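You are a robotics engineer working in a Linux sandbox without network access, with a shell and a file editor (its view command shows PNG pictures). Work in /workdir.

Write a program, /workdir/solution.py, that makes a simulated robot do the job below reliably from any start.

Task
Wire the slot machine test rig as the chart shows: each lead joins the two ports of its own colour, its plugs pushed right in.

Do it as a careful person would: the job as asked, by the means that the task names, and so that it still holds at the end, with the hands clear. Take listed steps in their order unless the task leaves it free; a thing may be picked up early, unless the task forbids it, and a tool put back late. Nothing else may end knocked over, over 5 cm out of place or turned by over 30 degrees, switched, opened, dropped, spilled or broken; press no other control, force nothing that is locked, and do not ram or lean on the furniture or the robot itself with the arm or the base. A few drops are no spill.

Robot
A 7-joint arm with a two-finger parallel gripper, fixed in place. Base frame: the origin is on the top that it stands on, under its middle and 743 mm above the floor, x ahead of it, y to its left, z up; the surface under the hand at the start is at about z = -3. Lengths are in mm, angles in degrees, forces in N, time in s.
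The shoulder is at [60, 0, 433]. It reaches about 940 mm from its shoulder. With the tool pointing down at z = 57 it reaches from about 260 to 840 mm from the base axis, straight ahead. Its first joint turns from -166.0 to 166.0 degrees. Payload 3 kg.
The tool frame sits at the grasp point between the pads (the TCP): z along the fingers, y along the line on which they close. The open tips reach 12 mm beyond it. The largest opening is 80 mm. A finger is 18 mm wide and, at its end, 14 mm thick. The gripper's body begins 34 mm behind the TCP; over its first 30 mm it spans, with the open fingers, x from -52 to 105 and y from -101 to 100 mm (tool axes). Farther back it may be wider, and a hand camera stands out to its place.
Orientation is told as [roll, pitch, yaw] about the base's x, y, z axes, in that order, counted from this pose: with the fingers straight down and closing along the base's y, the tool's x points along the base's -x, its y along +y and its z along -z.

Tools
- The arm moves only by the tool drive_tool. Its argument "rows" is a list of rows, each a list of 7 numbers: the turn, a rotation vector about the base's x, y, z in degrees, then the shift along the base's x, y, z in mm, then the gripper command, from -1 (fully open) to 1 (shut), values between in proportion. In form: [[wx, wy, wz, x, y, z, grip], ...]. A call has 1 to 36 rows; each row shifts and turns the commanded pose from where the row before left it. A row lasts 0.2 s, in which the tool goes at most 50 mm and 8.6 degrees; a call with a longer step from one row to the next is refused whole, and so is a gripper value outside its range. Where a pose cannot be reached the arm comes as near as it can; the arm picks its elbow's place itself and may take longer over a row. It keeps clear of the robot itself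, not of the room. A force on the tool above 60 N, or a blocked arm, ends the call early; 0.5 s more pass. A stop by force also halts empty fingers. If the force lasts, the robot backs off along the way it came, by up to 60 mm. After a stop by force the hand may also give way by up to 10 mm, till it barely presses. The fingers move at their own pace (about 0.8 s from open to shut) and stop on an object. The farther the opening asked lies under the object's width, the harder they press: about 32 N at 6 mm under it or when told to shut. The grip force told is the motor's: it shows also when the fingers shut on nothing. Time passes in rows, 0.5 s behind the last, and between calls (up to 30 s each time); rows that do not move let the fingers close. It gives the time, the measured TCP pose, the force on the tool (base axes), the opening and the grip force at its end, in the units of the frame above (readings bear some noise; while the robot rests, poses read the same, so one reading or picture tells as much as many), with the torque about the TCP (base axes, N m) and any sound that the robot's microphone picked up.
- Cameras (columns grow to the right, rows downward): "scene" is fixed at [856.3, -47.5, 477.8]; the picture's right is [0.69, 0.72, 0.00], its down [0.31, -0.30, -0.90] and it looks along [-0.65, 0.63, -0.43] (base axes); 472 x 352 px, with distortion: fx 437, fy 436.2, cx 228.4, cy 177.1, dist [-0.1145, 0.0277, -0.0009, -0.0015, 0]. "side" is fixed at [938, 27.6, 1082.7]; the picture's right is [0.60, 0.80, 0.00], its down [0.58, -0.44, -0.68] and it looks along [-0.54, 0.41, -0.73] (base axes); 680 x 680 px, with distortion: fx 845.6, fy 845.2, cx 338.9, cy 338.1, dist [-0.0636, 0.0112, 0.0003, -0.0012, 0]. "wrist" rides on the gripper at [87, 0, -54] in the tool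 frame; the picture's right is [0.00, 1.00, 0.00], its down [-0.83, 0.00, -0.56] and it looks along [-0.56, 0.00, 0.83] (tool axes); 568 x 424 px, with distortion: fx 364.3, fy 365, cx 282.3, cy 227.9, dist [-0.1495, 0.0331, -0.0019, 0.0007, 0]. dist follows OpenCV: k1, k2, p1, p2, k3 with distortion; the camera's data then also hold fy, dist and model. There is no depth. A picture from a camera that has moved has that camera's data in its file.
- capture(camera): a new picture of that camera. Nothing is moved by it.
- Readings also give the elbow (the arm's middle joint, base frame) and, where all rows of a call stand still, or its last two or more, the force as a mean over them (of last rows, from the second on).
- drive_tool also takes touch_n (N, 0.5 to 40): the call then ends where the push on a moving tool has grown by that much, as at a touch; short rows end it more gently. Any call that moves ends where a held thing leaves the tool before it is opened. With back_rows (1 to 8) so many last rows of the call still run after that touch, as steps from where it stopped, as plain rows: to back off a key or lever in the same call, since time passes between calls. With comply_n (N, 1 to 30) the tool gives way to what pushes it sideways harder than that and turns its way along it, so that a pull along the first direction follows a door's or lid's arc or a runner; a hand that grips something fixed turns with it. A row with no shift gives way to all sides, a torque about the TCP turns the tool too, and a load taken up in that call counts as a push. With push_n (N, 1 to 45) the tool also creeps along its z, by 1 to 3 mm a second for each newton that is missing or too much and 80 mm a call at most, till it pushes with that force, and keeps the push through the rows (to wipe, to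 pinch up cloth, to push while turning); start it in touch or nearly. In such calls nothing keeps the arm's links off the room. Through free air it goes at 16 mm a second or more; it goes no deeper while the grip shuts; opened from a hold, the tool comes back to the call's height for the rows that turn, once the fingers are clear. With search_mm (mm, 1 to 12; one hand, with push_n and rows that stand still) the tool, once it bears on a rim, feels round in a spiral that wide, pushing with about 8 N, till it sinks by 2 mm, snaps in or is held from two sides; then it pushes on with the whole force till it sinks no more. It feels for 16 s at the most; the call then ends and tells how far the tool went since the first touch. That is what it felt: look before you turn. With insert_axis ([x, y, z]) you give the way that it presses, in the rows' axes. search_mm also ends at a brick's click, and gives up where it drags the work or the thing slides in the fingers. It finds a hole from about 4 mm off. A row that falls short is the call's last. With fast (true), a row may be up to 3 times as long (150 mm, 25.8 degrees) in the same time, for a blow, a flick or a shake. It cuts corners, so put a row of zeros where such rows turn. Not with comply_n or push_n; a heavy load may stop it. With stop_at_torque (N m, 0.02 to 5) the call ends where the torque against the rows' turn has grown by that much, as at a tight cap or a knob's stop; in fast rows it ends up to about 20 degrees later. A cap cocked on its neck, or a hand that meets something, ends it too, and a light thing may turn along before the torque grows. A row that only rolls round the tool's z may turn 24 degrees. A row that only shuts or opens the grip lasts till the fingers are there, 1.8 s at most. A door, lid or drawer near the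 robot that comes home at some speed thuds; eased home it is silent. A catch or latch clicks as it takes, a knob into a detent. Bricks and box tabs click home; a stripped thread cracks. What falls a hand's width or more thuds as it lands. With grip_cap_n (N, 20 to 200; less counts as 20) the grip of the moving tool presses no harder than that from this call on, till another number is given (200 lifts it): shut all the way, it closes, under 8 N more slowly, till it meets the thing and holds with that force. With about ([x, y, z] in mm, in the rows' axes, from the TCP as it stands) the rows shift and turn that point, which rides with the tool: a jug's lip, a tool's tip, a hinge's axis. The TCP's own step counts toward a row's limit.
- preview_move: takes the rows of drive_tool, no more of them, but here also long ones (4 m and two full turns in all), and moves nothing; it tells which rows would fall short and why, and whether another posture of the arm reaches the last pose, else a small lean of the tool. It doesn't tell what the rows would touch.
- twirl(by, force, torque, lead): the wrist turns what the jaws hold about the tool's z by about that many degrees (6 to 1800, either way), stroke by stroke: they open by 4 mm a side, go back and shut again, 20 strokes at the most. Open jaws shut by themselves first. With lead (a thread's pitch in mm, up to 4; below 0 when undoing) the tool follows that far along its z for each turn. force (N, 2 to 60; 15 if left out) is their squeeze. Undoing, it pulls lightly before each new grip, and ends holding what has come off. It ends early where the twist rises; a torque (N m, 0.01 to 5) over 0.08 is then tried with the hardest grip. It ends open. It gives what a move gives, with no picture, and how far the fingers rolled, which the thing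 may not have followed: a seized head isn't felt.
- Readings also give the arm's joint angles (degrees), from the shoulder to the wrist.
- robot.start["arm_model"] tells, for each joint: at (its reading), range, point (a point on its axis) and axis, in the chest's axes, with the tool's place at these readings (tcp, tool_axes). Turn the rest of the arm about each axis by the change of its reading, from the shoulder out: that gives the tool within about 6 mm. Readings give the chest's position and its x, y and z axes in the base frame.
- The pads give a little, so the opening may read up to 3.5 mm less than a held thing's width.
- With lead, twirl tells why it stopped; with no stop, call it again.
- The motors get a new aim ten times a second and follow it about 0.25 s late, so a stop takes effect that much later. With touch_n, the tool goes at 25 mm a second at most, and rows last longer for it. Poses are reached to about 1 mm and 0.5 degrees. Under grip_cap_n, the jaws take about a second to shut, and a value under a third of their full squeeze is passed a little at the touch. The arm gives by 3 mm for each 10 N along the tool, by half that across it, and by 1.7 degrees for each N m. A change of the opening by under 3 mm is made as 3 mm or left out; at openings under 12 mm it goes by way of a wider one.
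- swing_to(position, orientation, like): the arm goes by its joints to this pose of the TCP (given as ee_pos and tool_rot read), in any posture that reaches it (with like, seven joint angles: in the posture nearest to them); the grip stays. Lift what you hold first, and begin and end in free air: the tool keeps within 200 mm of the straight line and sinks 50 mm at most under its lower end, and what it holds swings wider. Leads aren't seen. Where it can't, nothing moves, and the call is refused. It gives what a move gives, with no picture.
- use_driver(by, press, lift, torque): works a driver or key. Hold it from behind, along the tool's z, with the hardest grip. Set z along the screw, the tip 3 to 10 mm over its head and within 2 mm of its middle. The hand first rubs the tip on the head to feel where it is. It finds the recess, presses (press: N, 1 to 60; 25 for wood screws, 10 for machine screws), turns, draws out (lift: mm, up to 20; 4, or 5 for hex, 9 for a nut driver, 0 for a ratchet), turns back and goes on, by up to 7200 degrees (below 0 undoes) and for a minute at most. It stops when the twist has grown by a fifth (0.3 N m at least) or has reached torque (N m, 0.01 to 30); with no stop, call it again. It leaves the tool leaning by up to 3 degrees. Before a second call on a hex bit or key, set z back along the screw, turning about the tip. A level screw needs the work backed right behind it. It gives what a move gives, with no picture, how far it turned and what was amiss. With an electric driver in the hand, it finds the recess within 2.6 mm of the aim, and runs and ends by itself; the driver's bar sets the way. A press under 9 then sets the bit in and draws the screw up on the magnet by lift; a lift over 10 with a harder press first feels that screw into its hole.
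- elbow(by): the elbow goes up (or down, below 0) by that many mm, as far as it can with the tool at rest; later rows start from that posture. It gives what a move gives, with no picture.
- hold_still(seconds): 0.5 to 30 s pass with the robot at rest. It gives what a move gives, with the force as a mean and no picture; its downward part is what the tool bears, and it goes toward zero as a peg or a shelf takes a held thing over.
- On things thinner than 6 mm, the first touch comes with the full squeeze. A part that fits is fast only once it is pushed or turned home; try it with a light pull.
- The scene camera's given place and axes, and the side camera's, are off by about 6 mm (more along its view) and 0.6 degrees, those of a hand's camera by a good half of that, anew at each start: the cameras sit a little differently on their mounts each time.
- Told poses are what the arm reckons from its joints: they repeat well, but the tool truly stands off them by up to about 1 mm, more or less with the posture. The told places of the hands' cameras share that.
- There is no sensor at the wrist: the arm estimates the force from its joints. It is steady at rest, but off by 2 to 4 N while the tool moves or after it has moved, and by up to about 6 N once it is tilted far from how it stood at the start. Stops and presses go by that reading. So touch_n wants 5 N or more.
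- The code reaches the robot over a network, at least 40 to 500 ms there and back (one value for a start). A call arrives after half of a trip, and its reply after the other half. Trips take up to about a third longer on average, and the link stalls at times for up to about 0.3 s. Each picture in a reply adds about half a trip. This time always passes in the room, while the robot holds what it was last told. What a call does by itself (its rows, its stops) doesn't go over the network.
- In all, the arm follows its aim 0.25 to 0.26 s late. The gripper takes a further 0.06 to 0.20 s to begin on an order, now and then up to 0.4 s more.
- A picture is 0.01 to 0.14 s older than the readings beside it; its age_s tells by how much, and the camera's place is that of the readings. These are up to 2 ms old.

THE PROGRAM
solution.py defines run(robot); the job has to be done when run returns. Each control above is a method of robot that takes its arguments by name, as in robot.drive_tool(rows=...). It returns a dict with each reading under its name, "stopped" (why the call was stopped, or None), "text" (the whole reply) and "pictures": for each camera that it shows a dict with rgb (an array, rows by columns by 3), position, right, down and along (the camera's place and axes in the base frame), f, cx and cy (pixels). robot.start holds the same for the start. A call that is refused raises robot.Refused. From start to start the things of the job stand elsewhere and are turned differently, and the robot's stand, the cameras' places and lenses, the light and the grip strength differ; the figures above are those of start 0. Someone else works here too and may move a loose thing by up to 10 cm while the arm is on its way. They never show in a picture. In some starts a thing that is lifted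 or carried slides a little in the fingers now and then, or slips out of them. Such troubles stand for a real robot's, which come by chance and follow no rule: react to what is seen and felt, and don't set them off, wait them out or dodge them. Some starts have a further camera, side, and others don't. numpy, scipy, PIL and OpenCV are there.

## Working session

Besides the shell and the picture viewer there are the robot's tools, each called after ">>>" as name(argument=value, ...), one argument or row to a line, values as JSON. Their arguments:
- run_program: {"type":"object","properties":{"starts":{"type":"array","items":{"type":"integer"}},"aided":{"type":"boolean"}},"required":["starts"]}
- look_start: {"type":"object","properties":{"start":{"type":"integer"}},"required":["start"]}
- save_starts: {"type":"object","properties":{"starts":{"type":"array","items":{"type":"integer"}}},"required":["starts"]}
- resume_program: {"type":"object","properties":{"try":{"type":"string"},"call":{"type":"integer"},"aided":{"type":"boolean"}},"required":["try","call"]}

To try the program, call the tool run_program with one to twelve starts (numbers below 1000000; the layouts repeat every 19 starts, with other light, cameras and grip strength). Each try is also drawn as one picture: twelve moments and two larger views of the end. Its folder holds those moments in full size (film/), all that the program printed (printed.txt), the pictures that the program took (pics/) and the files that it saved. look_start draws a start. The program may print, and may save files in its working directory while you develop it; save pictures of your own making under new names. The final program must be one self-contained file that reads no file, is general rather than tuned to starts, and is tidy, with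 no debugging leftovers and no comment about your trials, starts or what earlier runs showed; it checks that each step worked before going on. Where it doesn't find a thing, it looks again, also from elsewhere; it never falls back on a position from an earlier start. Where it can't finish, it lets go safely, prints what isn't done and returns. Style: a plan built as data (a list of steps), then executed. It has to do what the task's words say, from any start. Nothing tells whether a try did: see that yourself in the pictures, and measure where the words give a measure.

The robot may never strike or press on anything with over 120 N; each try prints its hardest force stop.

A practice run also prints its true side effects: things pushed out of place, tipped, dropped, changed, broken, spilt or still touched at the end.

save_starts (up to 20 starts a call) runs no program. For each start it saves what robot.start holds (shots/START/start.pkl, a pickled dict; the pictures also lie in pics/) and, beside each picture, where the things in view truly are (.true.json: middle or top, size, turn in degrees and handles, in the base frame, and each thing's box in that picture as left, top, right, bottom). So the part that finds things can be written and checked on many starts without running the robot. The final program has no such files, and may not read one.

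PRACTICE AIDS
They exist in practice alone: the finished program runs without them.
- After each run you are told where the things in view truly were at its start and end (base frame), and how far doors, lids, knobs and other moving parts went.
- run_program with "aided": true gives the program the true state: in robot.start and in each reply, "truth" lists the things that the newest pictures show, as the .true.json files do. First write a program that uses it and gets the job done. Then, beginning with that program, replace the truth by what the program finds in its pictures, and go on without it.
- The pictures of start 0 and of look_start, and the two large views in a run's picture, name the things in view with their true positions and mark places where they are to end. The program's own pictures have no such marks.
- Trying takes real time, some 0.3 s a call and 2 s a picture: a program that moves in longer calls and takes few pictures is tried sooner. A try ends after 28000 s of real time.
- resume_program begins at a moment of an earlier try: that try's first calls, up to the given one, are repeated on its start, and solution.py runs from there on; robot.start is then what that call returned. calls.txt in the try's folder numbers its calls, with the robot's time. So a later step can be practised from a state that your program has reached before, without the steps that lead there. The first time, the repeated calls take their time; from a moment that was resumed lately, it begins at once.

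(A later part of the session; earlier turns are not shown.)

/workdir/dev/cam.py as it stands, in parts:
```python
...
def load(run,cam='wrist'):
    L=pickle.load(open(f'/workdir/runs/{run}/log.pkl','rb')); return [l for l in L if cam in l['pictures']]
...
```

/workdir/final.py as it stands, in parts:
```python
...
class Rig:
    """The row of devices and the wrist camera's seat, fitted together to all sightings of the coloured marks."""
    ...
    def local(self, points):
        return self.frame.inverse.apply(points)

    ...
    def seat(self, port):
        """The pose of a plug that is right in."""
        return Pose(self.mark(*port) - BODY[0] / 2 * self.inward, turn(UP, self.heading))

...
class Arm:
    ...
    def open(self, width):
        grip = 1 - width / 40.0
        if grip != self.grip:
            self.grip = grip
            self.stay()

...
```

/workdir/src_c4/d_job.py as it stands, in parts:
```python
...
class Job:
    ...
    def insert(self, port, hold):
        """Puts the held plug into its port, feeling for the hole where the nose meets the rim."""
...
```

```bash
cd /workdir && grep -n "" runs/040_start7613/say.txt | sed -n 1,110p | cut -c1-420
```

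```text
1:find_rig
2:overlook #33 blueP(279.2 -169.2 7.0 h-33) blueP(18.4 -31.6 7.0 h-33) greenP(205.7 -77.5 7.0 h-19) greenP(97.6 -60.2 7.0 h-34)
3:overlook #36 yellowP(-95.2 -64.2 7.0 h19) yellowP(-159.2 -84.5 7.0 h-11) redP(-42.4 -44.4 7.0 h23) redP(-279.7 -164.1 7.0 h43) blueP(280.4 -168.8 7.0 h-33) blueP(18.0 -30.5 7.0 h-33) greenP(206.7 -76.3 7.0 h-20) greenP(99.1 -59.2 7.0 h-34)
4:overlook #39 yellowP(-157.2 -83.5 7.0 h-13) yellowP(-92.9 -63.1 7.0 h17) redP(-40.7 -43.7 7.0 h23) redP(-281.0 -162.5 7.0 h42) blueP(19.8 -29.8 7.0 h-34)
5:make_room [blue unit]
6:    overlook #42 yellowP(-158.8 -84.5 7.0 h-12) yellowP(-95.0 -64.4 7.0 h18) redP(-42.9 -44.8 7.0 h25) blueP(17.9 -31.3 7.0 h-33) greenP(206.9 -76.8 7.0 h-20) greenP(98.5 -60.0 7.0 h-36)
7:  = plan_shift [G(0, 6, 0, -4, 4.5, 0) P(24.0 -95.0 7.0 h0)]
8:  pick blueP(17.9 -31.3 7.0 h-33) G(0, 6, 0, -4, 4.5, 0)
9:  ref x-0.2 s0.00
10:  lay p(-4.2 -1.2 12.8) P(24.0 -95.0 7.0 h0) 70
11:connect [blue unit]
12:        #64 t77 [ 225.4 -216.8  157.3] F [-0. -1.  2.] w 44.0 {}  {'heard': 'thud'}
13:      overlook #65 blueP(286.2 -172.4 7.0 h9) greenP(205.1 -76.9 7.0 h-19)
14:    = plan_shift [G(0, -21, 0, -4, 0, 0) P(151.2 -80.0 7.0 h0)]
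15:    pick blueP(286.2 -172.4 7.0 h9) G(0, -21, 0, -4, 0, 0)
16:    ref x-0.5 s0.46
17:    lay p(-4.5 4.4 13.4) P(151.2 -80.0 7.0 h0) 70
18:      overlook #89 redP(-42.3 -44.9 7.0 h26) blueP(154.6 -85.1 7.0 h28) greenP(206.0 -77.0 7.0 h-20) greenP(97.2 -59.7 7.0 h-34)
19:    pick blueP(154.6 -85.1 7.0 h28) G(22, 0, 0, -4, 0, 0)
20:    ref x-0.5 s0.98
21:      hold #102 [0.  0.1 0. ] w 18.1 s0.86
22:      ease 2:8.3 3:7.4 5:7.4 7:7.3 10:6.3 11:6.3 16:6.3 = True
23:    inspect #123 0.98 p(-6.3 -0.3 0.9) [-0.  3.  1.] out 
24:    #124 preview row 4, 5 (row 4: the arm is stretched; short by 68.0 mm and 0.0 degrees; no clear posture 
25:    #125 preview row 4, 5 (row 4: the arm is stretched; short by 81.0 mm and 0.0 degrees; no clear posture 
26:    #126 preview row 4, 5 (row 4: the arm is stretched; short by 56.0 mm and 0.0 degrees; no clear posture 
27:    #127 preview row 4, 5 (row 4: the arm is stretched; short by 88.0 mm and 1.0 degrees; no clear posture 
28:    #128 preview row 4, 5 (row 4: the arm is stretched; short by 50.0 mm and 0.0 degrees; no clear posture 
29:    #129 preview row 4, 5 (row 4: the arm is stretched; short by 94.0 mm and 1.0 degrees; no clear posture 
30:    #130 preview row 4, 5 (row 4: the arm is stretched; short by 44.0 mm and 0.0 degrees; no clear posture 
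31:    #131 preview row 4, 5 (row 4: the arm is stretched; short by 102.0 mm and 1.0 degrees; no clear posture
32:    #132 preview row 4, 5 (row 4: the arm is stretched; short by 38.0 mm and 0.0 degrees; no clear posture 
33:    #133 preview row 4, 5 (row 4: the arm is stretched; short by 110.0 mm and 1.0 degrees; no clear posture
34:    #134 preview row 4, 5 (row 4: the arm is stretched; short by 34.0 mm and 0.0 degrees; no clear posture 
35:    #135 preview row 5, 6 (row 5: the arm is stretched; short by 116.0 mm and 1.0 degrees; no clear posture
36:    #136 preview row 4, 5 (row 4: the arm is stretched; short by 29.0 mm and 0.0 degrees; no clear posture 
37:    #137 preview row 5, 6 (row 5: the arm is stretched; short by 125.0 mm and 1.0 degrees; no clear posture
38:    #138 preview row 4, 5 (row 4: the arm is stretched; short by 24.0 mm and 0.0 degrees; no clear posture 
39:    #139 preview row 5, 6 (row 5: the arm is stretched; short by 132.0 mm and 1.0 degrees; no clear posture
40:    #140 preview row 4, 5 (row 4: the arm is stretched; short by 20.0 mm and 0.0 degrees; no clear posture 
41:    #141 preview row 5, 6 (row 5: the arm is stretched; short by 140.0 mm and 1.0 degrees; no clear posture
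42:    #142 preview row 4 (row 4: the arm is stretched; short by 16.0 mm and 0.0 degrees; no clear posture rea
43:    #143 preview row 5, 6 (row 5: the arm is stretched; short by 147.0 mm and 1.0 degrees; no clear posture
44:    #144 preview row 4 (row 4: the arm is stretched; short by 11.0 mm and 0.0 degrees; another posture of t
45:    #145 preview row 5, 6 (row 5: the arm is stretched; short by 155.0 mm and 1.0 degrees; no clear posture
46:    #146 preview row 4 (row 4: the arm is stretched; short by 9.0 mm and 0.0 degrees; another posture of th
47:    #147 preview row 5, 6 (row 5: the arm is stretched; short by 163.0 mm and 1.0 degrees; no clear posture
48:    #148 preview row 4 (row 4: joint 2 at its end (1 is at the shoulder); short by 5.0 mm and 0.0 degrees; 
49:    #149 preview row 4, 5, 6 (row 4: the arm is stretched; short by 6.0 mm and 0.0 degrees; no clear postur
50:    take P(24.2 -23.3 31.1 h1) R(-28, 0)
51:    out 7.7 7.7
52:      #162 t195 [212.1 -65.4  62.6] F [ 0. -0. -2.] w 7.7 {'touch_n': 14}  {'out of reach, approached as far as the arm can': 'row 4 (row 4: joint 5, 6 at its end (1 is at the shoulder); short by 3.0 mm and 0.0 degrees)'}
53:    hold #163 [ 0.  -0.2 -0. ] w 7.7 s0.98 [-0.  -0.  -0.1] w0 7.7 
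54:    #164 t196 [213. -65.  64.] F [ 0. -0. -1.] w 7.7 {'touch_n': 14}  {'out of reach, approached as far as the arm can': 'row 1 (row 1: joint 5, 6 at its end (1 is at the shoulder); short by 4.0 mm and 0.0 degrees)'}
55:    #165 t197 [213.7 -64.5  63.5] F [ 0. -1.  0.] w 7.7 {}  {'out of reach, approached as far as the arm can': 'row 1 (row 1: joint 5, 6 at its end (1 is at the shoulder); short by 33.0 mm and 0.0 degrees)'}
56:    #166 t198 [215.8 -63.7  65.2] F [-1. -1.  1.] w 7.7 {'touch_n': 8}  {'out of reach, approached as far as the arm can': 'row 3 (row 3: joint 5, 6 at its end (1 is at the shoulder); short by 3.0 mm and 0.0 degrees)'}
57:    #167 t199 [217.8 -63.   66. ] F [ 1. -1.  1.] w 7.7 {'touch_n': 8}  {'out of reach, approached as far as the arm can': 'row 3 (row 3: joint 5, 6 at its end (1 is at the shoulder); short by 3.0 mm and 0.0 degrees)'}
58:    #168 t201 [219.6 -62.1  67.1] F [ 1. -0.  0.] w 7.7 {'touch_n': 8}  {'out of reach, approached as far as the arm can': 'row 3 (row 3: joint 5, 6 at its end (1 is at the shoulder); short by 3.0 mm and 0.0 degrees)'}
59:    ease 0:17.8 0:17.0 0:16.6 1:16.1 -0:14.5 -0:14.6 -2:13.6 -1:12.8 1:12.6 0:10.7 -0:9.4 -1:8.8 -1:8.8 -0:7.6 -0:6.8 -0:4.7 = True
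60:  push 1:4.9 = None
61:    #191 preview row 1 (row 1: joint 6 at its end (1 is at the shoulder); short by 98.0 mm and 31.0 degrees
62:    #192 preview row 1 (row 1: joint 6 at its end (1 is at the shoulder); short by 101.0 mm and 22.0 degree
63:    #193 preview row 1 (row 1: joint 6 at its end (1 is at the shoulder); short by 79.0 mm and 30.0 degrees
64:    #194 preview row 1 (row 1: joint 6 at its end (1 is at the shoulder); short by 80.0 mm and 20.0 degrees
65:    #195 preview row 1 (row 1: joint 6 at its end (1 is at the shoulder); short by 79.0 mm and 39.0 degrees
66:    #196 preview row 1 (row 1: joint 5, 6 at its end (1 is at the shoulder); short by 58.0 mm and 30.0 degr
67:    #197 preview row 1 (row 1: joint 6 at its end (1 is at the shoulder); short by 56.0 mm and 21.0 degrees
68:    #198 preview row 1 (row 1: joint 5, 6 at its end (1 is at the shoulder); short by 61.0 mm and 40.0 degr
69:    #199 preview row 1, 2 (row 1: joint 6 at its end (1 is at the shoulder); short by 49.0 mm and 17.0 degr
70:    #200 preview row 1 (row 1: joint 6 at its end (1 is at the shoulder); short by 98.0 mm and 31.0 degrees
71:    #201 preview row 1, 2 (row 1: joint 6 at its end (1 is at the shoulder); short by 51.0 mm and 21.0 degr
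72:    #202 preview row 1 (row 1: joint 6 at its end (1 is at the shoulder); short by 82.0 mm and 31.0 degrees
73:    #203 preview row 1 (row 1: joint 6 at its end (1 is at the shoulder); short by 77.0 mm and 25.0 degrees
74:    #204 preview row 1, 2 (row 1: joint 6 at its end (1 is at the shoulder); short by 43.0 mm and 18.0 degr
75:    #205 preview row 1 (row 1: joint 5, 6 at its end (1 is at the shoulder); short by 59.0 mm and 25.0 degr
76:    #206 preview row 1 (row 1: joint 5, 6 at its end (1 is at the shoulder); short by 48.0 mm and 18.0 degr
77:    #207 preview row 1, 2 (row 1: joint 6 at its end (1 is at the shoulder); short by 36.0 mm and 16.0 degr
78:    !! inspect #207 there is no place to look from w 43.7 s0.98
79:recover
80:connect [blue unit]
81:    #208 preview row 1 (row 1: joint 6 at its end (1 is at the shoulder); short by 98.0 mm and 31.0 degrees
82:    #209 preview row 1 (row 1: joint 6 at its end (1 is at the shoulder); short by 101.0 mm and 22.0 degree
83:    #210 preview row 1 (row 1: joint 6 at its end (1 is at the shoulder); short by 79.0 mm and 30.0 degrees
84:    #211 preview row 1 (row 1: joint 6 at its end (1 is at the shoulder); short by 80.0 mm and 20.0 degrees
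85:    #212 preview row 1 (row 1: joint 6 at its end (1 is at the shoulder); short by 79.0 mm and 39.0 degrees
86:    #213 preview row 1 (row 1: joint 5, 6 at its end (1 is at the shoulder); short by 58.0 mm and 30.0 degr
87:    #214 preview row 1 (row 1: joint 6 at its end (1 is at the shoulder); short by 56.0 mm and 21.0 degrees
88:    #215 preview row 1 (row 1: joint 5, 6 at its end (1 is at the shoulder); short by 61.0 mm and 40.0 degr
89:    #216 preview row 1, 2 (row 1: joint 6 at its end (1 is at the shoulder); short by 49.0 mm and 17.0 degr
90:    #217 preview row 1 (row 1: joint 6 at its end (1 is at the shoulder); short by 98.0 mm and 31.0 degrees
91:    #218 preview row 1, 2 (row 1: joint 6 at its end (1 is at the shoulder); short by 51.0 mm and 21.0 degr
92:    #219 preview row 1 (row 1: joint 6 at its end (1 is at the shoulder); short by 82.0 mm and 31.0 degrees
93:    #220 preview row 1 (row 1: joint 6 at its end (1 is at the shoulder); short by 77.0 mm and 25.0 degrees
94:    #221 preview row 1, 2 (row 1: joint 6 at its end (1 is at the shoulder); short by 43.0 mm and 18.0 degr
95:    #222 preview row 1 (row 1: joint 5, 6 at its end (1 is at the shoulder); short by 59.0 mm and 25.0 degr
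96:    #223 preview row 1 (row 1: joint 5, 6 at its end (1 is at the shoulder); short by 48.0 mm and 18.0 degr
97:    #224 preview row 1, 2 (row 1: joint 6 at its end (1 is at the shoulder); short by 36.0 mm and 16.0 degr
98:    !! inspect #224 there is no place to look from w 43.7 s0.98
99:recover
100:connect [blue unit]
101:    #225 preview row 1 (row 1: joint 6 at its end (1 is at the shoulder); short by 98.0 mm and 31.0 degrees
102:    #226 preview row 1 (row 1: joint 6 at its end (1 is at the shoulder); short by 101.0 mm and 22.0 degree
103:    #227 preview row 1 (row 1: joint 6 at its end (1 is at the shoulder); short by 79.0 mm and 30.0 degrees
104:    #228 preview row 1 (row 1: joint 6 at its end (1 is at the shoulder); short by 80.0 mm and 20.0 degrees
105:    #229 preview row 1 (row 1: joint 6 at its end (1 is at the shoulder); short by 79.0 mm and 39.0 degrees
106:    #230 preview row 1 (row 1: joint 5, 6 at its end (1 is at the shoulder); short by 58.0 mm and 30.0 degr
107:    #231 preview row 1 (row 1: joint 6 at its end (1 is at the shoulder); short by 56.0 mm and 21.0 degrees
108:    #232 preview row 1 (row 1: joint 5, 6 at its end (1 is at the shoulder); short by 61.0 mm and 40.0 degr
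109:    #233 preview row 1, 2 (row 1: joint 6 at its end (1 is at the shoulder); short by 49.0 mm and 17.0 degr
110:    #234 preview row 1 (row 1: joint 6 at its end (1 is at the shoulder); short by 98.0 mm and 31.0 degrees
```

```bash
cd /workdir && ls runs/040_start7613 && cat dev/trace.py && cat dev/torq.py && sed -n 148,196p runs/040_start7613/calls.txt | cut -c1-250
```

```text
calls.txt
film
film.png
log.pkl
pics
printed.txt
say.txt
solution.py


import sys, pickle as _pk, time as _time, traceback as _tb
_say = open("say.txt", "w"); _depth = [0]; _J = [None]
def _fmt(x):
    j = _J[0]
    if isinstance(x, Pose):
        if j is not None and j.rig is not None and np.linalg.norm(x.pos) > 100:
            l = j.rig.frame.inverse @ x
            return "P(%.1f %.1f %.1f h%.0f)" % (*l.pos, wrap(l.heading - 90))
        return "p(%.1f %.1f %.1f)" % tuple(x.pos)
    if isinstance(x, Grasp): return "G" + str(tuple(x))
    if isinstance(x, RearGrasp): return "R" + str(tuple(x))
    if isinstance(x, Plug): return x.colour + _fmt(x.pose)
    if isinstance(x, (list, tuple)):
        return "[" + " ".join(_fmt(y) for y in x[:8]) + "]"
    if isinstance(x, (float, np.floating)): return "%.2f" % x
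    if isinstance(x, np.ndarray): return str(x.round(1)) if x.size < 8 else "arr"
    if isinstance(x, (Overview, View, dict)): return type(x).__name__
    return str(x)
def _note(*a): print("  " * _depth[0] + " ".join(map(str, a)), file=_say, flush=True)
class _Rec:
    def __init__(s, robot):
        s._r = robot; s.start = robot.start; s.Refused = robot.Refused; s.log = [("start", {}, robot.start)]; s.prev = 0; s.line = []
    def __getattr__(s, name):
        f = getattr(s._r, name)
        def call(**kw):
            r = f(**kw); s.log.append((name, kw, r)); j = _J[0]; n = len(s.log) - 1
            if name == "drive_tool":
                odd = {k: v for k, v in r.items() if k.startswith(("out of", "heard", "the tool went", "the fore", "the upper", "the hand"))}
                if sys._getframe(2).f_code.co_name == "strain" and not r["stopped"]:
                    L = sys._getframe(3).f_locals; j.arm.reading = r
                    s.line.append("%.0f:%.1f%s" % (-np.array(r["wrist_force"]) @ j.rig.inward, j.lack(L["port"], L["hold"]), r["heard"] if "heard" in r else ""))
                elif j.rig is not None and (r["stopped"] or odd):
                    f_ = np.array(r["wrist_force"]) @ j.rig.frame.axes
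                    _note("#%d t%.0f" % (n, r["clock"]), j.rig.local(r["ee_pos"]).round(1), "F", f_.round(0), "w", r["gripper_width"], {k: v for k, v in kw.items() if k not in ("rows", "insert_axis", "grip_cap_n")}, ("TOUCH" if "as much as was asked" in (r["stopped"] or "") else (r["stopped"] or "")[8:75]), odd or "")
            if name == "capture": s.lastpic = n
            if name == "preview_move" and "would fall short" in r: _note("#%d preview" % n, r["would fall short"][:90])
            if name == "capture": s.lastpic = n
            return r
        return call
def _rv(m): return Rotation.from_matrix(m).as_rotvec(degrees=True)
def _true(job, e):
    T = [t for t in job.robot.log[job.robot.lastpic][2].get("truth", []) if "plug" in t["name"]]
    if not T: return ""
    t = min(T, key=lambda t: np.linalg.norm(t["centre"] - e.pos))
    return "true%s p%d y%d" % ((e.inverse.apply(t["centre"]) + [1.4, 0, 0]).round(1), 90 - t["tilt"], round(wrap(t["yaw"] + 90 - e.heading)))
def _wrap(cls, name):
    f = getattr(cls, name, None)
    if f is None: return
    def g(self, *a, **k):
        if cls is Job: _J[0] = self
        loud = name in ("find_rig", "pick", "lay", "recover", "connect", "withdraw", "tug", "make_room", "topple") or (name == "take" and sys._getframe(1).f_code.co_name != "pick")
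        if loud: _note(name, *map(_fmt, a))
        _depth[0] += 1; pic = getattr(self.robot, "lastpic", 0)
        try: r = f(self, *a, **k)
        except Exception as e:
            if not hasattr(e, "told"): _note("!!", name, "#%d" % (len(self.robot.log) - 1), str(e)[:100], "w", self.arm.width, "s%.2f" % _fit[0])
            e.told = 1; raise
        finally: _depth[0] -= 1
        if name == "check_hold":
            d = a[1] @ r.inverse; rd = self.robot.log[self.robot.lastpic - 1][2]
            _note("hold #%d" % self.robot.lastpic, d.pos.round(1), "w", self.arm.width, "s%.2f" % _fit[0], *([_rv(d.axes).round(1), "w0", self.width, _true(self, self.arm.pose @ a[1].inverse)] if self.grasp.taper else []))
        elif name == "overlook": _note("overlook #%d" % self.robot.lastpic, *[_fmt(p) for v in r.plugs.values() for p in v])
        elif name == "pull": _note("out", self.width, self.arm.width)
        elif name in ("push", "ease"): _note(name, *self.robot.line, "=", _fmt(r)); self.robot.line = []
        elif name == "pick": _note("ref x%.1f s%.2f" % (r.pos[0] - a[1].along, _fit[0]))
        elif name == "inspect":
            S = self.rig.seat(a[0])
            if pic != self.robot.lastpic: _note("inspect #%d" % self.robot.lastpic, "%.2f" % _fit[0], _fmt(S.inverse @ _fit[1]), *([] if a[0] in self.home else [_rv((S.inverse @ _fit[1]).axes).round(), r and "out", _true(self, S)]))
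        elif name in ("plan_shift", "port_order"): _note("=", name, _fmt(r))
        return r
    setattr(cls, name, g)
for _n in "find_rig overlook locate plan_shift pick lay check_hold enter ease push pull inspect recover connect withdraw regrip take port_order tug make_room topple".split(): _wrap(Job, _n)
_fit = [0, None, None]; _fit_plug = fit_plug
def fit_plug(views, *a):
    r = _fit_plug(views, *a)
    if views[-1] is not _fit[2] or r[0] > _fit[0]: _fit[:] = [*r, views[-1]]
    return r
_run = run
def run(robot):
    r = _Rec(robot); t0 = _time.process_time()
    try: _run(r)
    except Exception: _note(_tb.format_exc()); print("CRASH", _tb.format_exc()[-300:])
    finally:
        _note("cpu %.0f" % (_time.process_time() - t0), "grip", max(x[2].get("gripper_force", 0) for x in r.log))
        _pk.dump((r.log, _J[0].rig.state if _J[0] and _J[0].rig else None), open("log.pkl", "wb"))
import sys,glob,pickle,os
sys.path.insert(0,'/workdir')
from final import *
log,state=pickle.load(open(f'/workdir/runs/{sys.argv[1]}/log.pkl','rb'))
rig=Rig(state[6:9],state[9]); rig.state=state
for span in sys.argv[2:]:
    a,b,c=map(int,span.split(':'))
    for i in range(a,b,c):
        name,kw,r=log[i]
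        if name!='drive_tool': continue
        p=rig.local(r['ee_pos']); f=np.array(r['wrist_force'])@rig.frame.axes; t=np.array(r['torque'])@rig.frame.axes
        m=t+np.cross((p-[p[0],0,30])/1000,f)
        print(i,p.round(1),f.round(0),'M',m.round(2),r['gripper_width'])
    print()
148 169.7 s preview_move
149 169.8 s preview_move
150 169.8 s preview_move
151 171.0 s drive_tool
152 172.7 s drive_tool
153 176.9 s drive_tool
154 177.7 s drive_tool
155 178.9 s drive_tool
156 180.2 s drive_tool
157 180.9 s drive_tool
158 182.2 s drive_tool
159 183.2 s drive_tool
160 186.0 s drive_tool
161 193.9 s drive_tool
162 195.3 s drive_tool
163 195.4 s capture
164 196.2 s drive_tool
165 196.9 s drive_tool
166 198.1 s drive_tool
167 199.3 s drive_tool
168 200.6 s drive_tool
169 201.3 s drive_tool
170 202.2 s drive_tool
171 203.0 s drive_tool
172 203.8 s drive_tool
173 204.5 s drive_tool
174 205.3 s drive_tool
175 206.2 s drive_tool
176 207.0 s drive_tool
177 208.5 s drive_tool
178 209.5 s drive_tool
179 210.4 s drive_tool
180 211.9 s drive_tool
181 212.7 s drive_tool
182 213.6 s drive_tool
183 214.4 s drive_tool
184 215.2 s drive_tool
185 216.8 s drive_tool
186 217.5 s drive_tool
187 219.1 s drive_tool
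188 220.2 s drive_tool
189 221.2 s drive_tool
190 222.1 s drive_tool
191 222.2 s preview_move
192 222.3 s preview_move
193 222.3 s preview_move
194 222.4 s preview_move
195 222.4 s preview_move
196 222.5 s preview_move
```

```bash
cd /workdir && cat > dev/jts.py <<'E'
import sys,glob,pickle,os
sys.path.insert(0,'/workdir')
from final import *
log,state=pickle.load(open(f'/workdir/runs/{sys.argv[1]}/log.pkl','rb'))
rig=Rig(state[6:9],state[9]); rig.state=state
print(log[0][2]['arm_model']['range'])
for span in sys.argv[2:]:
    a,b,c=map(int,span.split(':'))
    for i in range(a,b,c):
        name,kw,r=log[i]
        if name=='preview_move': print(i,r['text'][:600]); continue
        if name!='drive_tool': continue
        print(i,rig.local(r['ee_pos']).round(0),r['ee_pos'],r['tool_rot'],r['joint angles'],r['elbow'])
    print()
E
python3 dev/jts.py 040_start7613 120:123:1 146:170:1 186:191:1
```

```text
[[-164.0, 164.0], [-99.0, 99.0], [-164.0, 164.0], [6.0, 174.0], [-164.0, 164.0], [-33.0, 179.0], [-209.0, 119.0]]
121 every row is in reach
122 [-43. -59. 116.] [321.2, 388.5, 112.1] [42.3, 23.3, 10.3] [6.4, 38.2, 38.1, 135.7, 70.8, 26.2, -31.9] [298.9, 78.0, 641.0]

146 would fall short: row 4 (row 4: the arm is stretched; short by 9.0 mm and 0.0 degrees; another posture of the arm reaches the last pose)
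147 would fall short: row 5, 6 (row 5: the arm is stretched; short by 163.0 mm and 1.0 degrees; no clear posture reaches the last pose from here)
148 would fall short: row 4 (row 4: joint 2 at its end (1 is at the shoulder); short by 5.0 mm and 0.0 degrees; another posture of the arm reaches the last pose)
149 would fall short: row 4, 5, 6 (row 4: the arm is stretched; short by 6.0 mm and 0.0 degrees; no clear posture reaches the last pose from here)
150 every row is in reach
151 [-43. -59. 116.] [321.1, 388.7, 112.1] [42.2, 23.4, 10.4] [6.5, 38.2, 38.0, 135.7, 70.7, 26.2, -31.7] [298.9, 78.0, 641.0]
152 [ 22. -49. 101.] [322.4, 455.0, 96.6] [28.0, -2.8, -8.6] [53.1, 38.2, 10.0, 117.5, 145.0, 2.9, -77.3] [204.0, 216.2, 631.0]
153 [ 23. -51.  36.] [324.1, 455.4, 32.0] [28.0, -2.7, -8.4] [59.6, 47.2, 2.9, 113.1, 146.0, 9.1, -76.3] [202.0, 250.0, 587.0]
154 [ 23. -52.  36.] [325.2, 454.9, 32.1] [28.0, -2.7, -9.0] [59.8, 47.2, 2.6, 113.1, 146.5, 9.1, -76.2] [201.1, 251.0, 587.0]
155 [ 23. -49.  35.] [322.2, 455.2, 31.2] [28.0, -2.7, -8.5] [60.1, 47.2, 2.5, 113.3, 146.5, 9.4, -76.4] [200.0, 250.9, 587.0]
156 [ 23. -49.  36.] [322.5, 455.4, 31.6] [28.1, -2.8, -8.6] [60.2, 47.2, 2.5, 113.3, 146.6, 9.3, -76.3] [200.0, 250.9, 587.0]
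157 [ 23. -49.  36.] [322.5, 455.4, 31.5] [28.1, -2.8, -8.6] [60.2, 47.2, 2.5, 113.3, 146.6, 9.3, -76.3] [200.0, 250.9, 587.0]
158 [ 23. -60.  36.] [333.0, 453.9, 32.1] [28.0, -2.8, -8.5] [58.4, 47.4, 3.3, 112.7, 144.1, 8.9, -75.3] [207.1, 248.1, 586.0]
159 [ 22. -57.  34.] [330.1, 453.3, 29.5] [27.8, 0.1, -9.2] [54.1, 48.0, 7.5, 112.5, 140.0, 7.8, -72.0] [220.9, 241.0, 583.9]
160 [ 22. -81.  61.] [353.7, 449.4, 57.0] [27.8, 0.1, -9.2] [46.5, 45.3, 13.3, 113.1, 133.4, 3.9, -69.7] [239.9, 216.8, 598.0]
161 [198. -67.  61.] [368.5, 625.7, 57.0] [27.8, 0.1, -9.2] [40.5, 80.9, 48.0, 59.2, 117.5, -33.3, -79.6] [264.1, 254.9, 427.8]
162 [212. -65.  63.] [368.7, 639.7, 58.3] [28.0, 0.1, -9.4] [52.4, 81.0, 23.9, 42.5, 161.1, -32.9, -105.8] [231.0, 277.1, 408.1]
164 [213. -65.  64.] [368.4, 640.7, 59.7] [28.0, -0.1, -9.4] [52.6, 81.2, 23.9, 42.1, 160.9, -33.2, -105.6] [229.9, 278.1, 407.0]
165 [214. -64.  63.] [368.0, 641.5, 59.2] [28.4, 0.1, -9.4] [52.3, 80.8, 24.1, 42.9, 161.0, -32.4, -105.8] [232.1, 277.1, 408.9]
166 [216. -64.  65.] [367.6, 643.7, 60.9] [28.4, 0.1, -9.4] [52.7, 81.6, 24.4, 41.2, 160.9, -33.3, -105.9] [229.0, 278.1, 405.0]
167 [218. -63.  66.] [367.2, 645.7, 61.7] [28.6, -0.3, -9.4] [53.1, 81.4, 24.0, 41.3, 160.5, -33.0, -105.3] [228.0, 279.0, 406.0]
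168 [220. -62.  67.] [366.6, 647.7, 62.8] [29.1, -0.1, -9.4] [52.9, 81.4, 24.4, 41.4, 160.6, -32.7, -105.4] [228.0, 279.0, 406.0]
169 [219. -61.  70.] [365.8, 647.4, 65.4] [28.6, -0.3, -9.5] [53.3, 81.1, 24.1, 41.2, 160.3, -33.3, -104.8] [227.1, 279.9, 407.0]

186 [215. -48.  85.] [352.3, 644.9, 81.0] [28.5, -0.5, -8.9] [50.5, 75.0, 29.7, 53.3, 147.8, -30.3, -94.3] [234.0, 275.9, 446.0]
187 [214. -48.  85.] [352.2, 644.8, 80.6] [28.6, -0.5, -9.0] [50.5, 74.9, 29.7, 53.5, 147.7, -30.1, -94.1] [234.0, 275.9, 446.0]
188 [215. -48.  85.] [352.2, 644.9, 80.7] [28.1, -0.7, -9.0] [50.9, 75.5, 29.7, 52.4, 147.5, -31.1, -94.2] [233.2, 276.7, 443.2]
189 [215. -48.  95.] [352.0, 645.2, 90.9] [28.1, -0.7, -9.0] [50.6, 74.0, 29.9, 53.7, 147.4, -31.3, -93.7] [233.0, 276.0, 450.9]
190 [215. -48.  95.] [352.0, 645.2, 90.8] [28.1, -0.7, -9.0] [50.6, 74.0, 29.9, 53.7, 147.4, -31.3, -93.7] [233.0, 276.0, 450.9]
```

View /workdir/runs/040_start7613/film.png

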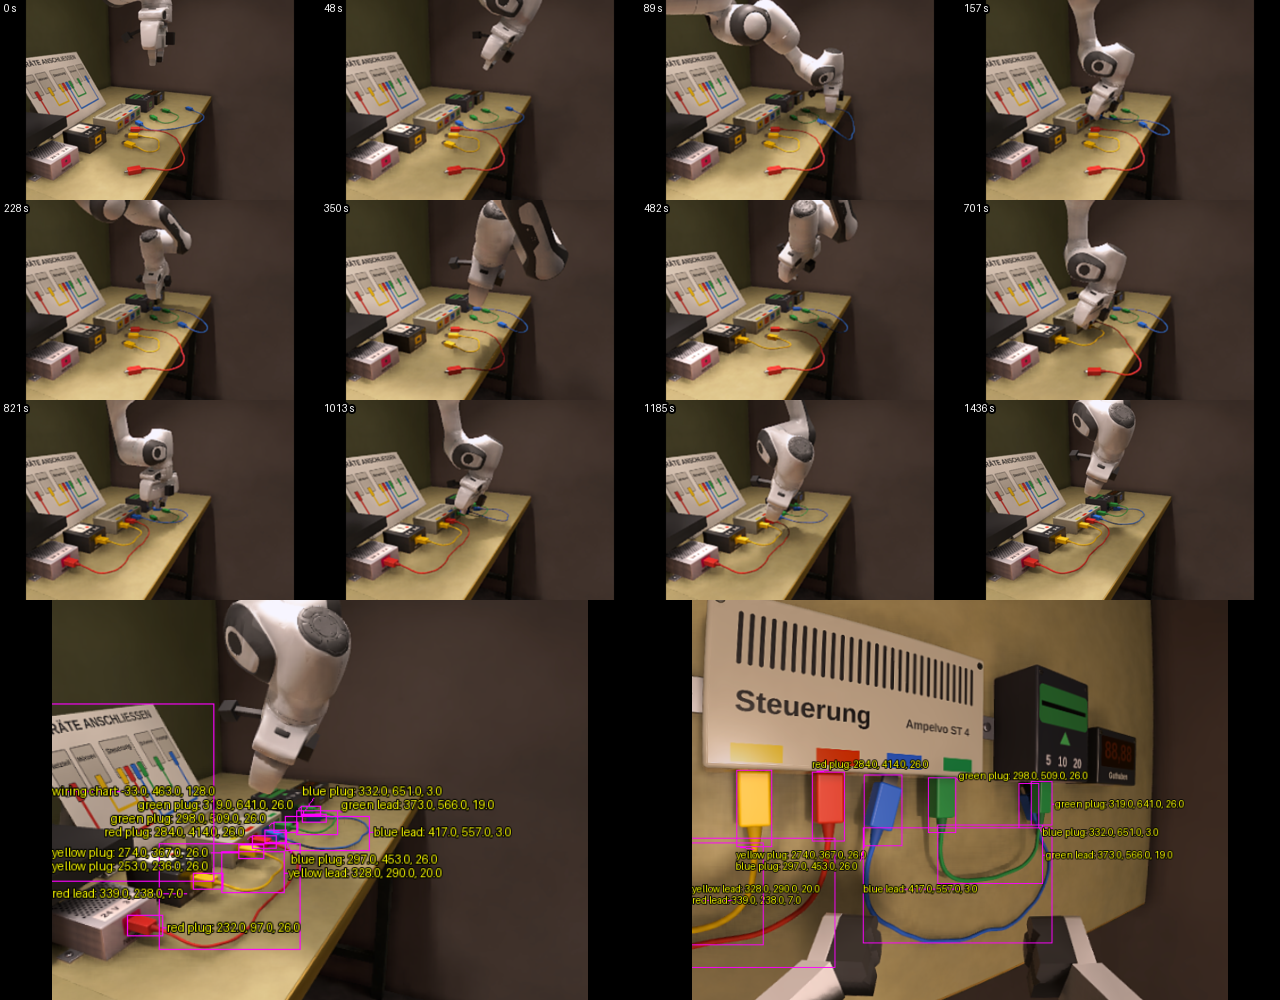

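```bash
cd /workdir && cat > /tmp/j.py <<'E'
import sys,glob,pickle,os,re
sys.path.insert(0,'/workdir')
from final import *
for run in sorted(glob.glob('/workdir/runs/03[589]*')+glob.glob('/workdir/runs/040*')):
    s=open(run+'/say.txt').read()
    R=re.findall(r'take P\((\S+) \S+ \S+ \S+\) R\((-?\d+), (\d)\)',s)
    log,state=pickle.load(open(run+'/log.pkl','rb'))
    rig=Rig(state[6:9],state[9]); rig.state=state
    J=np.array([r['joint angles'] for n,k,r in log if n=='drive_tool'])
    print(run[14:],'L',int(run.split('start')[1])%19,R[:3],'j5',J[:,4].min(),J[:,4].max(),'j6min',J[:,5].min(), 'hub',rig.seat(('blue','hub')).pos.round(),'far',rig.seat(('blue','unit')).pos.round(), 'h',round(rig.heading))
    if R and abs(int(R[0][1]))>0:
        for i,(n,k,r) in enumerate(log):
            if n=='drive_tool' and 6<r['gripper_width']<9 and abs(rig.local(r['ee_pos'])[0]-24)<10:
                print('    take',i,r['joint angles']); break
        for i,(n,k,r) in enumerate(log):
            if n=='drive_tool' and 6<r['gripper_width']<9 and abs(rig.local(r['ee_pos'])[0]-345)<10:
                print('    far ',i,r['joint angles']); break
E
python3 /tmp/j.py
```

```text
035_start5701 L 1 [('25.8', '-14', '0'), ('25.8', '0', '0')] j5 6.8 96.9 j6min -0.2 hub [ 540. -114.   25.] far [854. -53.  25.] h 101
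    take 139 [6.9, 47.7, -15.7, 120.8, 93.7, 15.9, -19.7]
    far  145 [9.5, 83.3, -32.8, 49.0, 50.3, 44.5, 53.2]
035_start5702 L 2 [('26.6', '-26', '0')] j5 -7.5 69.3 j6min -27.7 hub [ 538. -220.   27.] far [ 859. -222.   27.] h 90
    take 187 [-70.5, 66.0, 47.7, 121.6, 53.0, -27.7, -23.9]
    far  193 [-11.0, 84.4, -15.8, 44.7, 40.8, 30.4, 49.6]
035_start5704 L 4 [('32.0', '-14', '0'), ('37.1', '-14', '0')] j5 -4.0 72.4 j6min -14.7 hub [ 479. -272.   21.] far [ 798. -292.   21.] h 446
    take 171 [-40.2, 47.5, 9.8, 121.2, 69.5, 0.1, -10.3]
    far  174 [-14.4, 80.5, -20.2, 50.1, 35.7, 41.4, 52.7]
035_start5706 L 6 [] j5 -67.6 -3.9 j6min 14.6 hub [278. 283.  20.] far [-41. 243.  20.] h 277
035_start5709 L 9 [('28.8', '-14', '0')] j5 -14.5 63.6 j6min -3.3 hub [ 437. -328.   29.] far [ 752. -390.   29.] h 439
    take 135 [-52.4, 46.1, 12.6, 123.9, 51.3, 2.4, -6.0]
    far  141 [-23.2, 78.4, -17.2, 52.3, 32.1, 40.0, 53.9]
035_start5713 L 13 [('29.1', '-28', '0'), ('29.2', '-28', '0'), ('23.7', '0', '0')] j5 -6.3 109.3 j6min -0.7 hub [290. 462.  25.] far [341. 779.  25.] h 171
    take 1346 [76.1, 46.5, -11.0, 122.1, 31.8, 13.9, 47.3]
038_start5701 L 1 [('27.2', '-14', '0'), ('345.0', '-14', '0')] j5 6.9 96.2 j6min 15.0 hub [ 539. -114.   25.] far [854. -53.  25.] h 101
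    take 138 [6.9, 47.8, -16.2, 120.7, 91.9, 17.7, -21.5]
    far  144 [9.3, 83.1, -32.1, 49.3, 49.4, 44.1, 52.8]
038_start5712 L 12 [('27.5', '-14', '0')] j5 -6.6 48.7 j6min -6.6 hub [ 511. -218.   21.] far [ 831. -202.   21.] h 93
    take 140 [-43.2, 48.1, 16.7, 125.3, 38.7, -1.0, 6.9]
    far  146 [-11.2, 79.9, -13.0, 49.2, 26.1, 40.0, 56.5]
038_start5713 L 13 [('27.7', '-28', '0')] j5 -6.1 63.3 j6min -32.7 hub [290. 462.  25.] far [341. 779.  25.] h 171
    take 161 [12.7, 66.8, 48.0, 123.4, 50.6, -21.0, -17.9]
    far  167 [74.8, 81.0, -12.1, 52.1, 38.2, 23.1, 53.3]
038_start5717 L 17 [('27.9', '-18', '0')] j5 4.6 95.7 j6min 9.7 hub [ 503. -251.   23.] far [ 823. -256.   23.] h 89
    take 123 [-21.8, 47.6, -3.9, 116.8, 95.7, 9.7, -37.6]
    far  129 [-8.7, 82.0, -25.2, 49.6, 46.3, 39.3, 48.0]
038_start5718 L 18 [('26.6', '-16', '0')] j5 -5.9 61.0 j6min -8.8 hub [ 477. -281.   23.] far [ 797. -308.   23.] h 445
    take 118 [-51.9, 49.1, 20.8, 123.6, 57.9, -8.0, -10.6]
    far  124 [-17.8, 81.6, -16.7, 46.9, 33.1, 40.5, 53.3]
039_start7603 L 3 [('26.0', '-8', '0')] j5 -5.6 66.3 j6min 1.5 hub [ 416. -330.   27.] far [ 730. -396.   27.] h 438
    take 86 [-48.2, 44.5, 5.6, 126.4, 40.7, 6.4, 12.5]
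    far  92 [-25.3, 77.4, -15.9, 52.1, 25.3, 45.7, 57.0]
039_start7605 L 5 [('24.3', '-18', '0')] j5 -2.6 73.3 j6min -20.5 hub [ 521. -206.   24.] far [ 842. -195.   24.] h 92
    take 122 [-54.2, 54.7, 33.9, 122.2, 65.8, -19.1, -16.9]
    far  128 [-7.0, 80.0, -18.1, 51.4, 36.8, 36.2, 52.7]
039_start7607 L 7 [] j5 -18.1 44.1 j6min 8.9 hub [ 439. -192.   28.] far [ 758. -154.   28.] h 97
039_start7608 L 8 [('24.2', '-4', '0')] j5 -8.8 49.2 j6min 3.0 hub [ 431. -299.   26.] far [ 749. -345.   26.] h 442
    take 86 [-38.1, 43.5, 0.2, 129.9, 29.6, 4.0, 30.5]
    far  92 [-22.4, 78.2, -13.4, 49.0, 18.4, 50.7, 62.3]
039_start7610 L 10 [('24.0', '-6', '0')] j5 -6.2 63.4 j6min 1.0 hub [ 515. -149.   25.] far [831. -93.  25.] h 100
    take 108 [-19.4, 44.0, 2.8, 129.7, 35.6, 1.2, 26.9]
    far  114 [-2.7, 78.6, -14.3, 49.2, 20.9, 48.6, 61.6]
039_start7611 L 11 [] j5 -4.2 54.5 j6min -11.1 hub [ 483. -205.   23.] far [ 803. -183.   23.] h 94
039_start7614 L 14 [('26.6', '-14', '0')] j5 -1.2 81.6 j6min -6.9 hub [275. 444.  25.] far [302. 764.  25.] h 175
    take 98 [54.7, 47.2, 14.3, 122.2, 75.3, -5.0, -14.9]
    far  104 [81.5, 79.8, -22.3, 51.6, 36.7, 40.5, 58.5]
039_start7616 L 16 [('21.4', '-10', '0')] j5 0.8 72.7 j6min 0.8 hub [ 472. -264.   24.] far [ 792. -275.   24.] h 448
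    take 87 [-29.2, 45.8, 2.0, 124.0, 72.7, 0.8, -2.1]
    far  93 [-12.0, 80.6, -22.9, 48.9, 35.2, 46.3, 54.4]
040_start7600 L 0 [('24.8', '-16', '0')] j5 -10.5 58.7 j6min -17.3 hub [136. 493.  27.] far [ 63. 806.  27.] h 193
    take 143 [59.3, 50.2, 25.3, 127.2, 52.6, -17.2, 4.8]
    far  149 [96.0, 79.4, -16.8, 51.1, 31.7, 37.6, 58.8]
040_start7601 L 1 [('25.4', '-14', '0')] j5 -2.7 91.7 j6min -7.2 hub [ 539. -113.   25.] far [856. -53.  25.] h 101
    take 193 [-26.2, 46.8, 14.5, 123.8, 64.5, 0.4, -5.5]
    far  199 [3.6, 80.0, -19.9, 50.4, 34.5, 40.7, 56.9]
040_start7602 L 2 [('25.1', '-26', '0')] j5 -3.0 126.1 j6min 0.9 hub [ 539. -220.   27.] far [ 860. -222.   27.] h 90
    take 188 [-30.2, 48.2, 6.7, 111.7, 125.3, 6.4, -64.1]
    far  194 [-10.1, 85.5, -18.4, 42.9, 43.4, 32.1, 49.3]
040_start7604 L 4 [('27.0', '-16', '0')] j5 -0.5 83.2 j6min -14.3 hub [ 479. -271.   20.] far [ 799. -292.   20.] h 446
    take 120 [-43.9, 48.5, 15.1, 119.5, 79.9, -3.0, -29.4]
    far  126 [-13.9, 81.0, -20.7, 49.9, 38.3, 39.5, 51.8]
040_start7606 L 6 [] j5 -54.8 28.5 j6min 10.7 hub [279. 283.  21.] far [-40. 244.  21.] h 277
040_start7609 L 9 [('27.0', '-14', '0'), ('344.9', '-12', '0')] j5 -10.2 72.9 j6min 2.7 hub [ 438. -327.   28.] far [ 753. -389.   28.] h 439
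    take 117 [-43.5, 45.7, 4.7, 121.5, 67.8, 7.9, -14.3]
    far  123 [-21.2, 79.4, -21.3, 51.2, 37.4, 41.6, 51.4]
040_start7612 L 12 [('24.1', '-16', '0'), ('27.0', '-16', '0')] j5 18.8 104.9 j6min 26.0 hub [ 511. -218.   21.] far [ 831. -202.   21.] h 93
    take 151 [10.1, 53.9, -31.3, 120.3, 104.9, 27.7, -21.8]
    far  220 [0.4, 85.6, -38.1, 48.4, 60.3, 45.3, 45.9]
040_start7613 L 13 [('24.2', '-28', '0'), ('18.1', '0', '0'), ('24.6', '0', '0')] j5 -14.9 164.9 j6min -33.4 hub [291. 462.  26.] far [343. 778.  26.] h 171
    take 156 [60.2, 47.2, 2.5, 113.3, 146.6, 9.3, -76.3]
040_start7615 L 15 [] j5 -21.4 51.9 j6min 10.1 hub [ 455. -258.   23.] far [ 776. -269.   23.] h 448
040_start7617 L 17 [('26.8', '-18', '0')] j5 -3.1 60.8 j6min -14.2 hub [ 502. -251.   22.] far [ 823. -256.   22.] h 89
    take 119 [-53.7, 51.9, 27.3, 123.1, 57.6, -13.8, -13.7]
    far  125 [-12.9, 79.7, -15.9, 51.6, 34.6, 35.7, 51.5]
040_start7618 L 18 [('25.8', '-16', '0')] j5 0.6 87.5 j6min -3.2 hub [ 477. -281.   23.] far [ 797. -308.   23.] h 445
    take 117 [-43.2, 48.4, 13.9, 117.9, 87.1, -3.2, -32.7]
    far  123 [-15.1, 82.1, -21.7, 47.5, 38.7, 40.7, 51.8]
```

```bash
cd /workdir && ls dev; cat src/a_geometry.py; cat dev/ed.py; python3 dev/jts.py 038_start5713 128:135:1 156:168:1 | grep -v "would fall"
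```

```text
base.py
brief.py
cam.py
core.py
data.py
drift.py
e1.py
e2.py
e3.py
e4.py
e5.py
e6.py
ed.py
elb.py
held.py
holds.py
hp.py
insp.py
jts.py
m.py
mont.py
odd.py
pitch.py
pitch2.py
pitch3.py
plan.py
rec.py
see.py
show.sh
slides.py
sumx.py
surv.py
sweep.py
torq.py
trace.py
v.py
x1.py
x2.py
x3.py
x4.py
x5.py
x6.py
x7.py
x8.py
x9.py
x_head.py
xh.py
"""Wires the slot machine test rig: every lead into the two ports of its own colour.

Lengths are in mm, angles in degrees, forces in N. The rig's own frame has its origin on the table under
the middle of the hub's face: u runs along the faces to the right, n into them, h up.
"""
import contextlib
import functools
import itertools
from collections import namedtuple

import cv2
import numpy as np
from scipy.optimize import least_squares
from scipy.spatial.transform import Rotation

# The rig: colours, the ports' nominal places along u, and the sizes of its parts.
COLOURS = {"yellow": (235, 195, 40), "red": (205, 45, 45), "blue": (45, 105, 200), "green": (50, 155, 65)}
PORTS = {
    ("yellow", "hub"): -72, ("red", "hub"): -24, ("blue", "hub"): 24, ("green", "hub"): 72,
    ("red", "unit"): -345, ("yellow", "unit"): -205, ("green", "unit"): 205, ("blue", "unit"): 345,
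}
DEVICES = {
    "red": (96, 100, 48), "yellow": (86, 100, 56), "hub": (198, 100, 52), "green": (90, 104, 60), "blue": (110, 60, 50),
}
HOLES = {"yellow": (13.0, 9.0), "red": (6.0, 6.0), "blue": (13.5, 5.5), "green": (13.0, 9.0)}
FIELD = (32.0, 24.0)
TAB = (28.0, 10.0)
TAB_SETBACK = 9.0
PORT_HEIGHT = 30.0
HUB_HEIGHT = 52.0
APRON = 250.0

# A plug: length, width and height of its body and of its nose.
BODY = np.array([34.0, 19.0, 14.0])
RELIEF = 8.4
CABLE = 4.0
NOSES = {"yellow": (12.0, 12.0, 8.0), "red": (9.0, 5.0, 5.0), "blue": (8.0, 12.5, 4.5), "green": (12.0, 12.0, 8.0)}

# The way of a cable out of its port: toward the lead's other port, and along n.
CABLE_BEND = np.array([(0, -20), (0, -35), (0, -50), (0, -65), (3, -80), (10, -95), (22, -107)])

UP = np.array([0.0, 0.0, 1.0])
SIGNS = np.array(list(itertools.product((-1, 1), repeat=3)))


class Setback(Exception):
    """A step went otherwise than planned."""


# ---------------------------------------------------------------- geometry

def flat(angle):
    return np.array([np.cos(np.radians(angle)), np.sin(np.radians(angle)), 0.0])


def bearing(vector):
    return float(np.degrees(np.arctan2(vector[1], vector[0])))


def wrap(angle):
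    return (angle + 180.0) % 360.0 - 180.0


def turn(axis, angle):
    return Rotation.from_rotvec(np.multiply.outer(angle, axis), degrees=True).as_matrix()


def rotation_between(first, second):
    return Rotation.from_matrix(second @ first.T).as_rotvec(degrees=True)


def hand_axes(heading, lean=0.0, roll=0.0):
    """Tool axes with the camera toward a heading, the hand leant back from it and rolled about it."""
    return turn(UP, heading) @ turn(flat(0), roll) @ turn(flat(90), -lean) @ np.diag([1.0, -1.0, -1.0])


class Pose:
    """A place and three axes (as columns). A plug's x runs to its nose."""

    def __init__(self, pos, axes):
        self.pos, self.axes = np.array(pos, float), np.array(axes, float)

    heading = property(lambda self: bearing(self.axes[:, 0]))
    pitch = property(lambda self: -float(np.degrees(np.arcsin(self.axes[2, 0]))))
    inverse = property(lambda self: Pose(-self.pos @ self.axes, self.axes.T))

    def __matmul__(self, other):
        return Pose(self.apply(other.pos), self.axes @ other.axes)

    def __add__(self, shift):
        return Pose(self.pos + shift, self.axes)

    def apply(self, points):
        return np.asarray(points, float) @ self.axes.T + self.pos

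    def nudged(self, change, pivot=0.0):
        """The pose after a shift along its own axes and a turn about a point on its x."""
        spin = turn(change[3:], 1)
        return self @ Pose(change[:3] + pivot * (flat(0) - spin[:, 0]), spin)


ORIGIN = Pose(np.zeros(3), np.eye(3))


class Box:
    """A box between two corners that are given in a pose's axes."""

    def __init__(self, pose, low, high):
        self.pose, self.middle, self.half = pose, np.add(low, high) / 2, np.abs(np.subtract(high, low)) / 2

    corners = property(lambda self: self.pose.apply(self.middle + SIGNS * self.half))

    def distance(self, points):
        return (np.abs(self.pose.inverse.apply(points) - self.middle) - self.half).max(-1)


def plane(origin, first, second, half_first, half_second, step):
    a = np.arange(-round(half_first / step), round(half_first / step) + 1) * step
    b = np.arange(-round(half_second / step), round(half_second / step) + 1) * step
    return origin + a[None, :, None] * first + b[:, None, None] * second


def skin(low, high, step):
    """Points all over the surface of a box."""
    lines = [np.linspace(a, b, int(abs(b - a) / step) + 2) for a, b in zip(low, high)]
    points = np.stack(np.meshgrid(*lines), -1).reshape(-1, 3)
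    return points[((points == low) | (points == high)).any(1)]
class F:
    def __init__(s,name):
        import glob
        s.p=(glob.glob(f'/workdir/src/{name}_*.py') or [name])[0]; s.s=open(s.p).read()
    def __enter__(s): return s
    def __exit__(s,t,*a):
        if t is None: open(s.p,'w').write(s.s)
    def sub(s,a,b,new):
        i=s.s.index(a); j=s.s.index(b,i) if b else len(s.s); s.s=s.s[:i]+new+s.s[j:]
    def rep(s,a,b):
        assert a in s.s,a
        s.s=s.s.replace(a,b)
[[-164.0, 164.0], [-99.0, 99.0], [-164.0, 164.0], [6.0, 174.0], [-164.0, 164.0], [-33.0, 179.0], [-209.0, 119.0]]

156 [-43. -59. 117.] [321.3, 388.9, 112.6] [42.4, 23.1, 11.0] [-7.9, 47.1, 50.6, 137.9, 53.4, 15.8, -22.1] [332.8, 25.9, 609.9]
157 [ 31. -49.  94.] [322.9, 463.3, 89.0] [28.4, 5.3, 0.0] [14.5, 52.7, 48.5, 128.4, 59.9, -14.9, -16.6] [319.9, 131.1, 580.9]
158 [ 30. -53.  28.] [326.8, 461.8, 23.0] [28.4, 5.3, 0.0] [13.2, 66.3, 47.3, 122.8, 51.3, -20.4, -18.0] [350.0, 130.0, 509.2]
159 [ 30. -52.  29.] [326.0, 462.7, 24.1] [28.4, 5.3, 0.0] [13.4, 66.2, 47.4, 122.9, 51.4, -20.4, -17.9] [348.9, 131.0, 510.1]
160 [ 30. -49.  29.] [322.6, 463.0, 24.0] [28.2, 5.7, 0.0] [13.8, 65.9, 47.2, 122.9, 51.9, -20.0, -17.6] [348.0, 132.9, 510.8]
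161 [ 30. -49.  29.] [322.7, 462.7, 24.4] [28.8, 5.3, 0.3] [12.7, 66.8, 48.0, 123.4, 50.6, -21.0, -17.9] [351.0, 128.0, 507.1]
162 [ 30. -49.  29.] [322.7, 462.6, 24.4] [28.8, 5.4, 0.3] [12.7, 66.8, 48.0, 123.4, 50.6, -21.0, -17.9] [351.0, 128.0, 507.1]
163 [ 32. -61.  28.] [335.1, 462.9, 23.3] [28.7, 5.4, 0.4] [13.6, 65.4, 46.3, 122.0, 51.4, -18.4, -18.1] [347.9, 131.0, 513.0]
164 [ 22. -57.  33.] [329.4, 453.3, 28.5] [28.1, 0.1, -8.7] [14.7, 67.0, 45.9, 127.3, 38.3, -32.7, 0.9] [347.9, 136.8, 503.9]
165 [ 22. -81.  61.] [352.8, 449.7, 56.6] [28.1, 0.2, -8.7] [14.9, 59.1, 43.9, 129.3, 38.5, -26.7, 4.6] [336.9, 132.9, 544.0]
166 [199. -67.  62.] [367.1, 626.9, 57.5] [28.1, 0.2, -9.3] [59.1, 58.4, 10.9, 95.7, 51.4, -0.8, 20.3] [207.1, 274.8, 529.0]
167 [340. -56.  62.] [378.7, 767.9, 57.0] [28.0, 0.1, -9.7] [74.8, 81.0, -12.1, 52.1, 38.2, 23.1, 53.3] [162.0, 308.9, 403.0]
```

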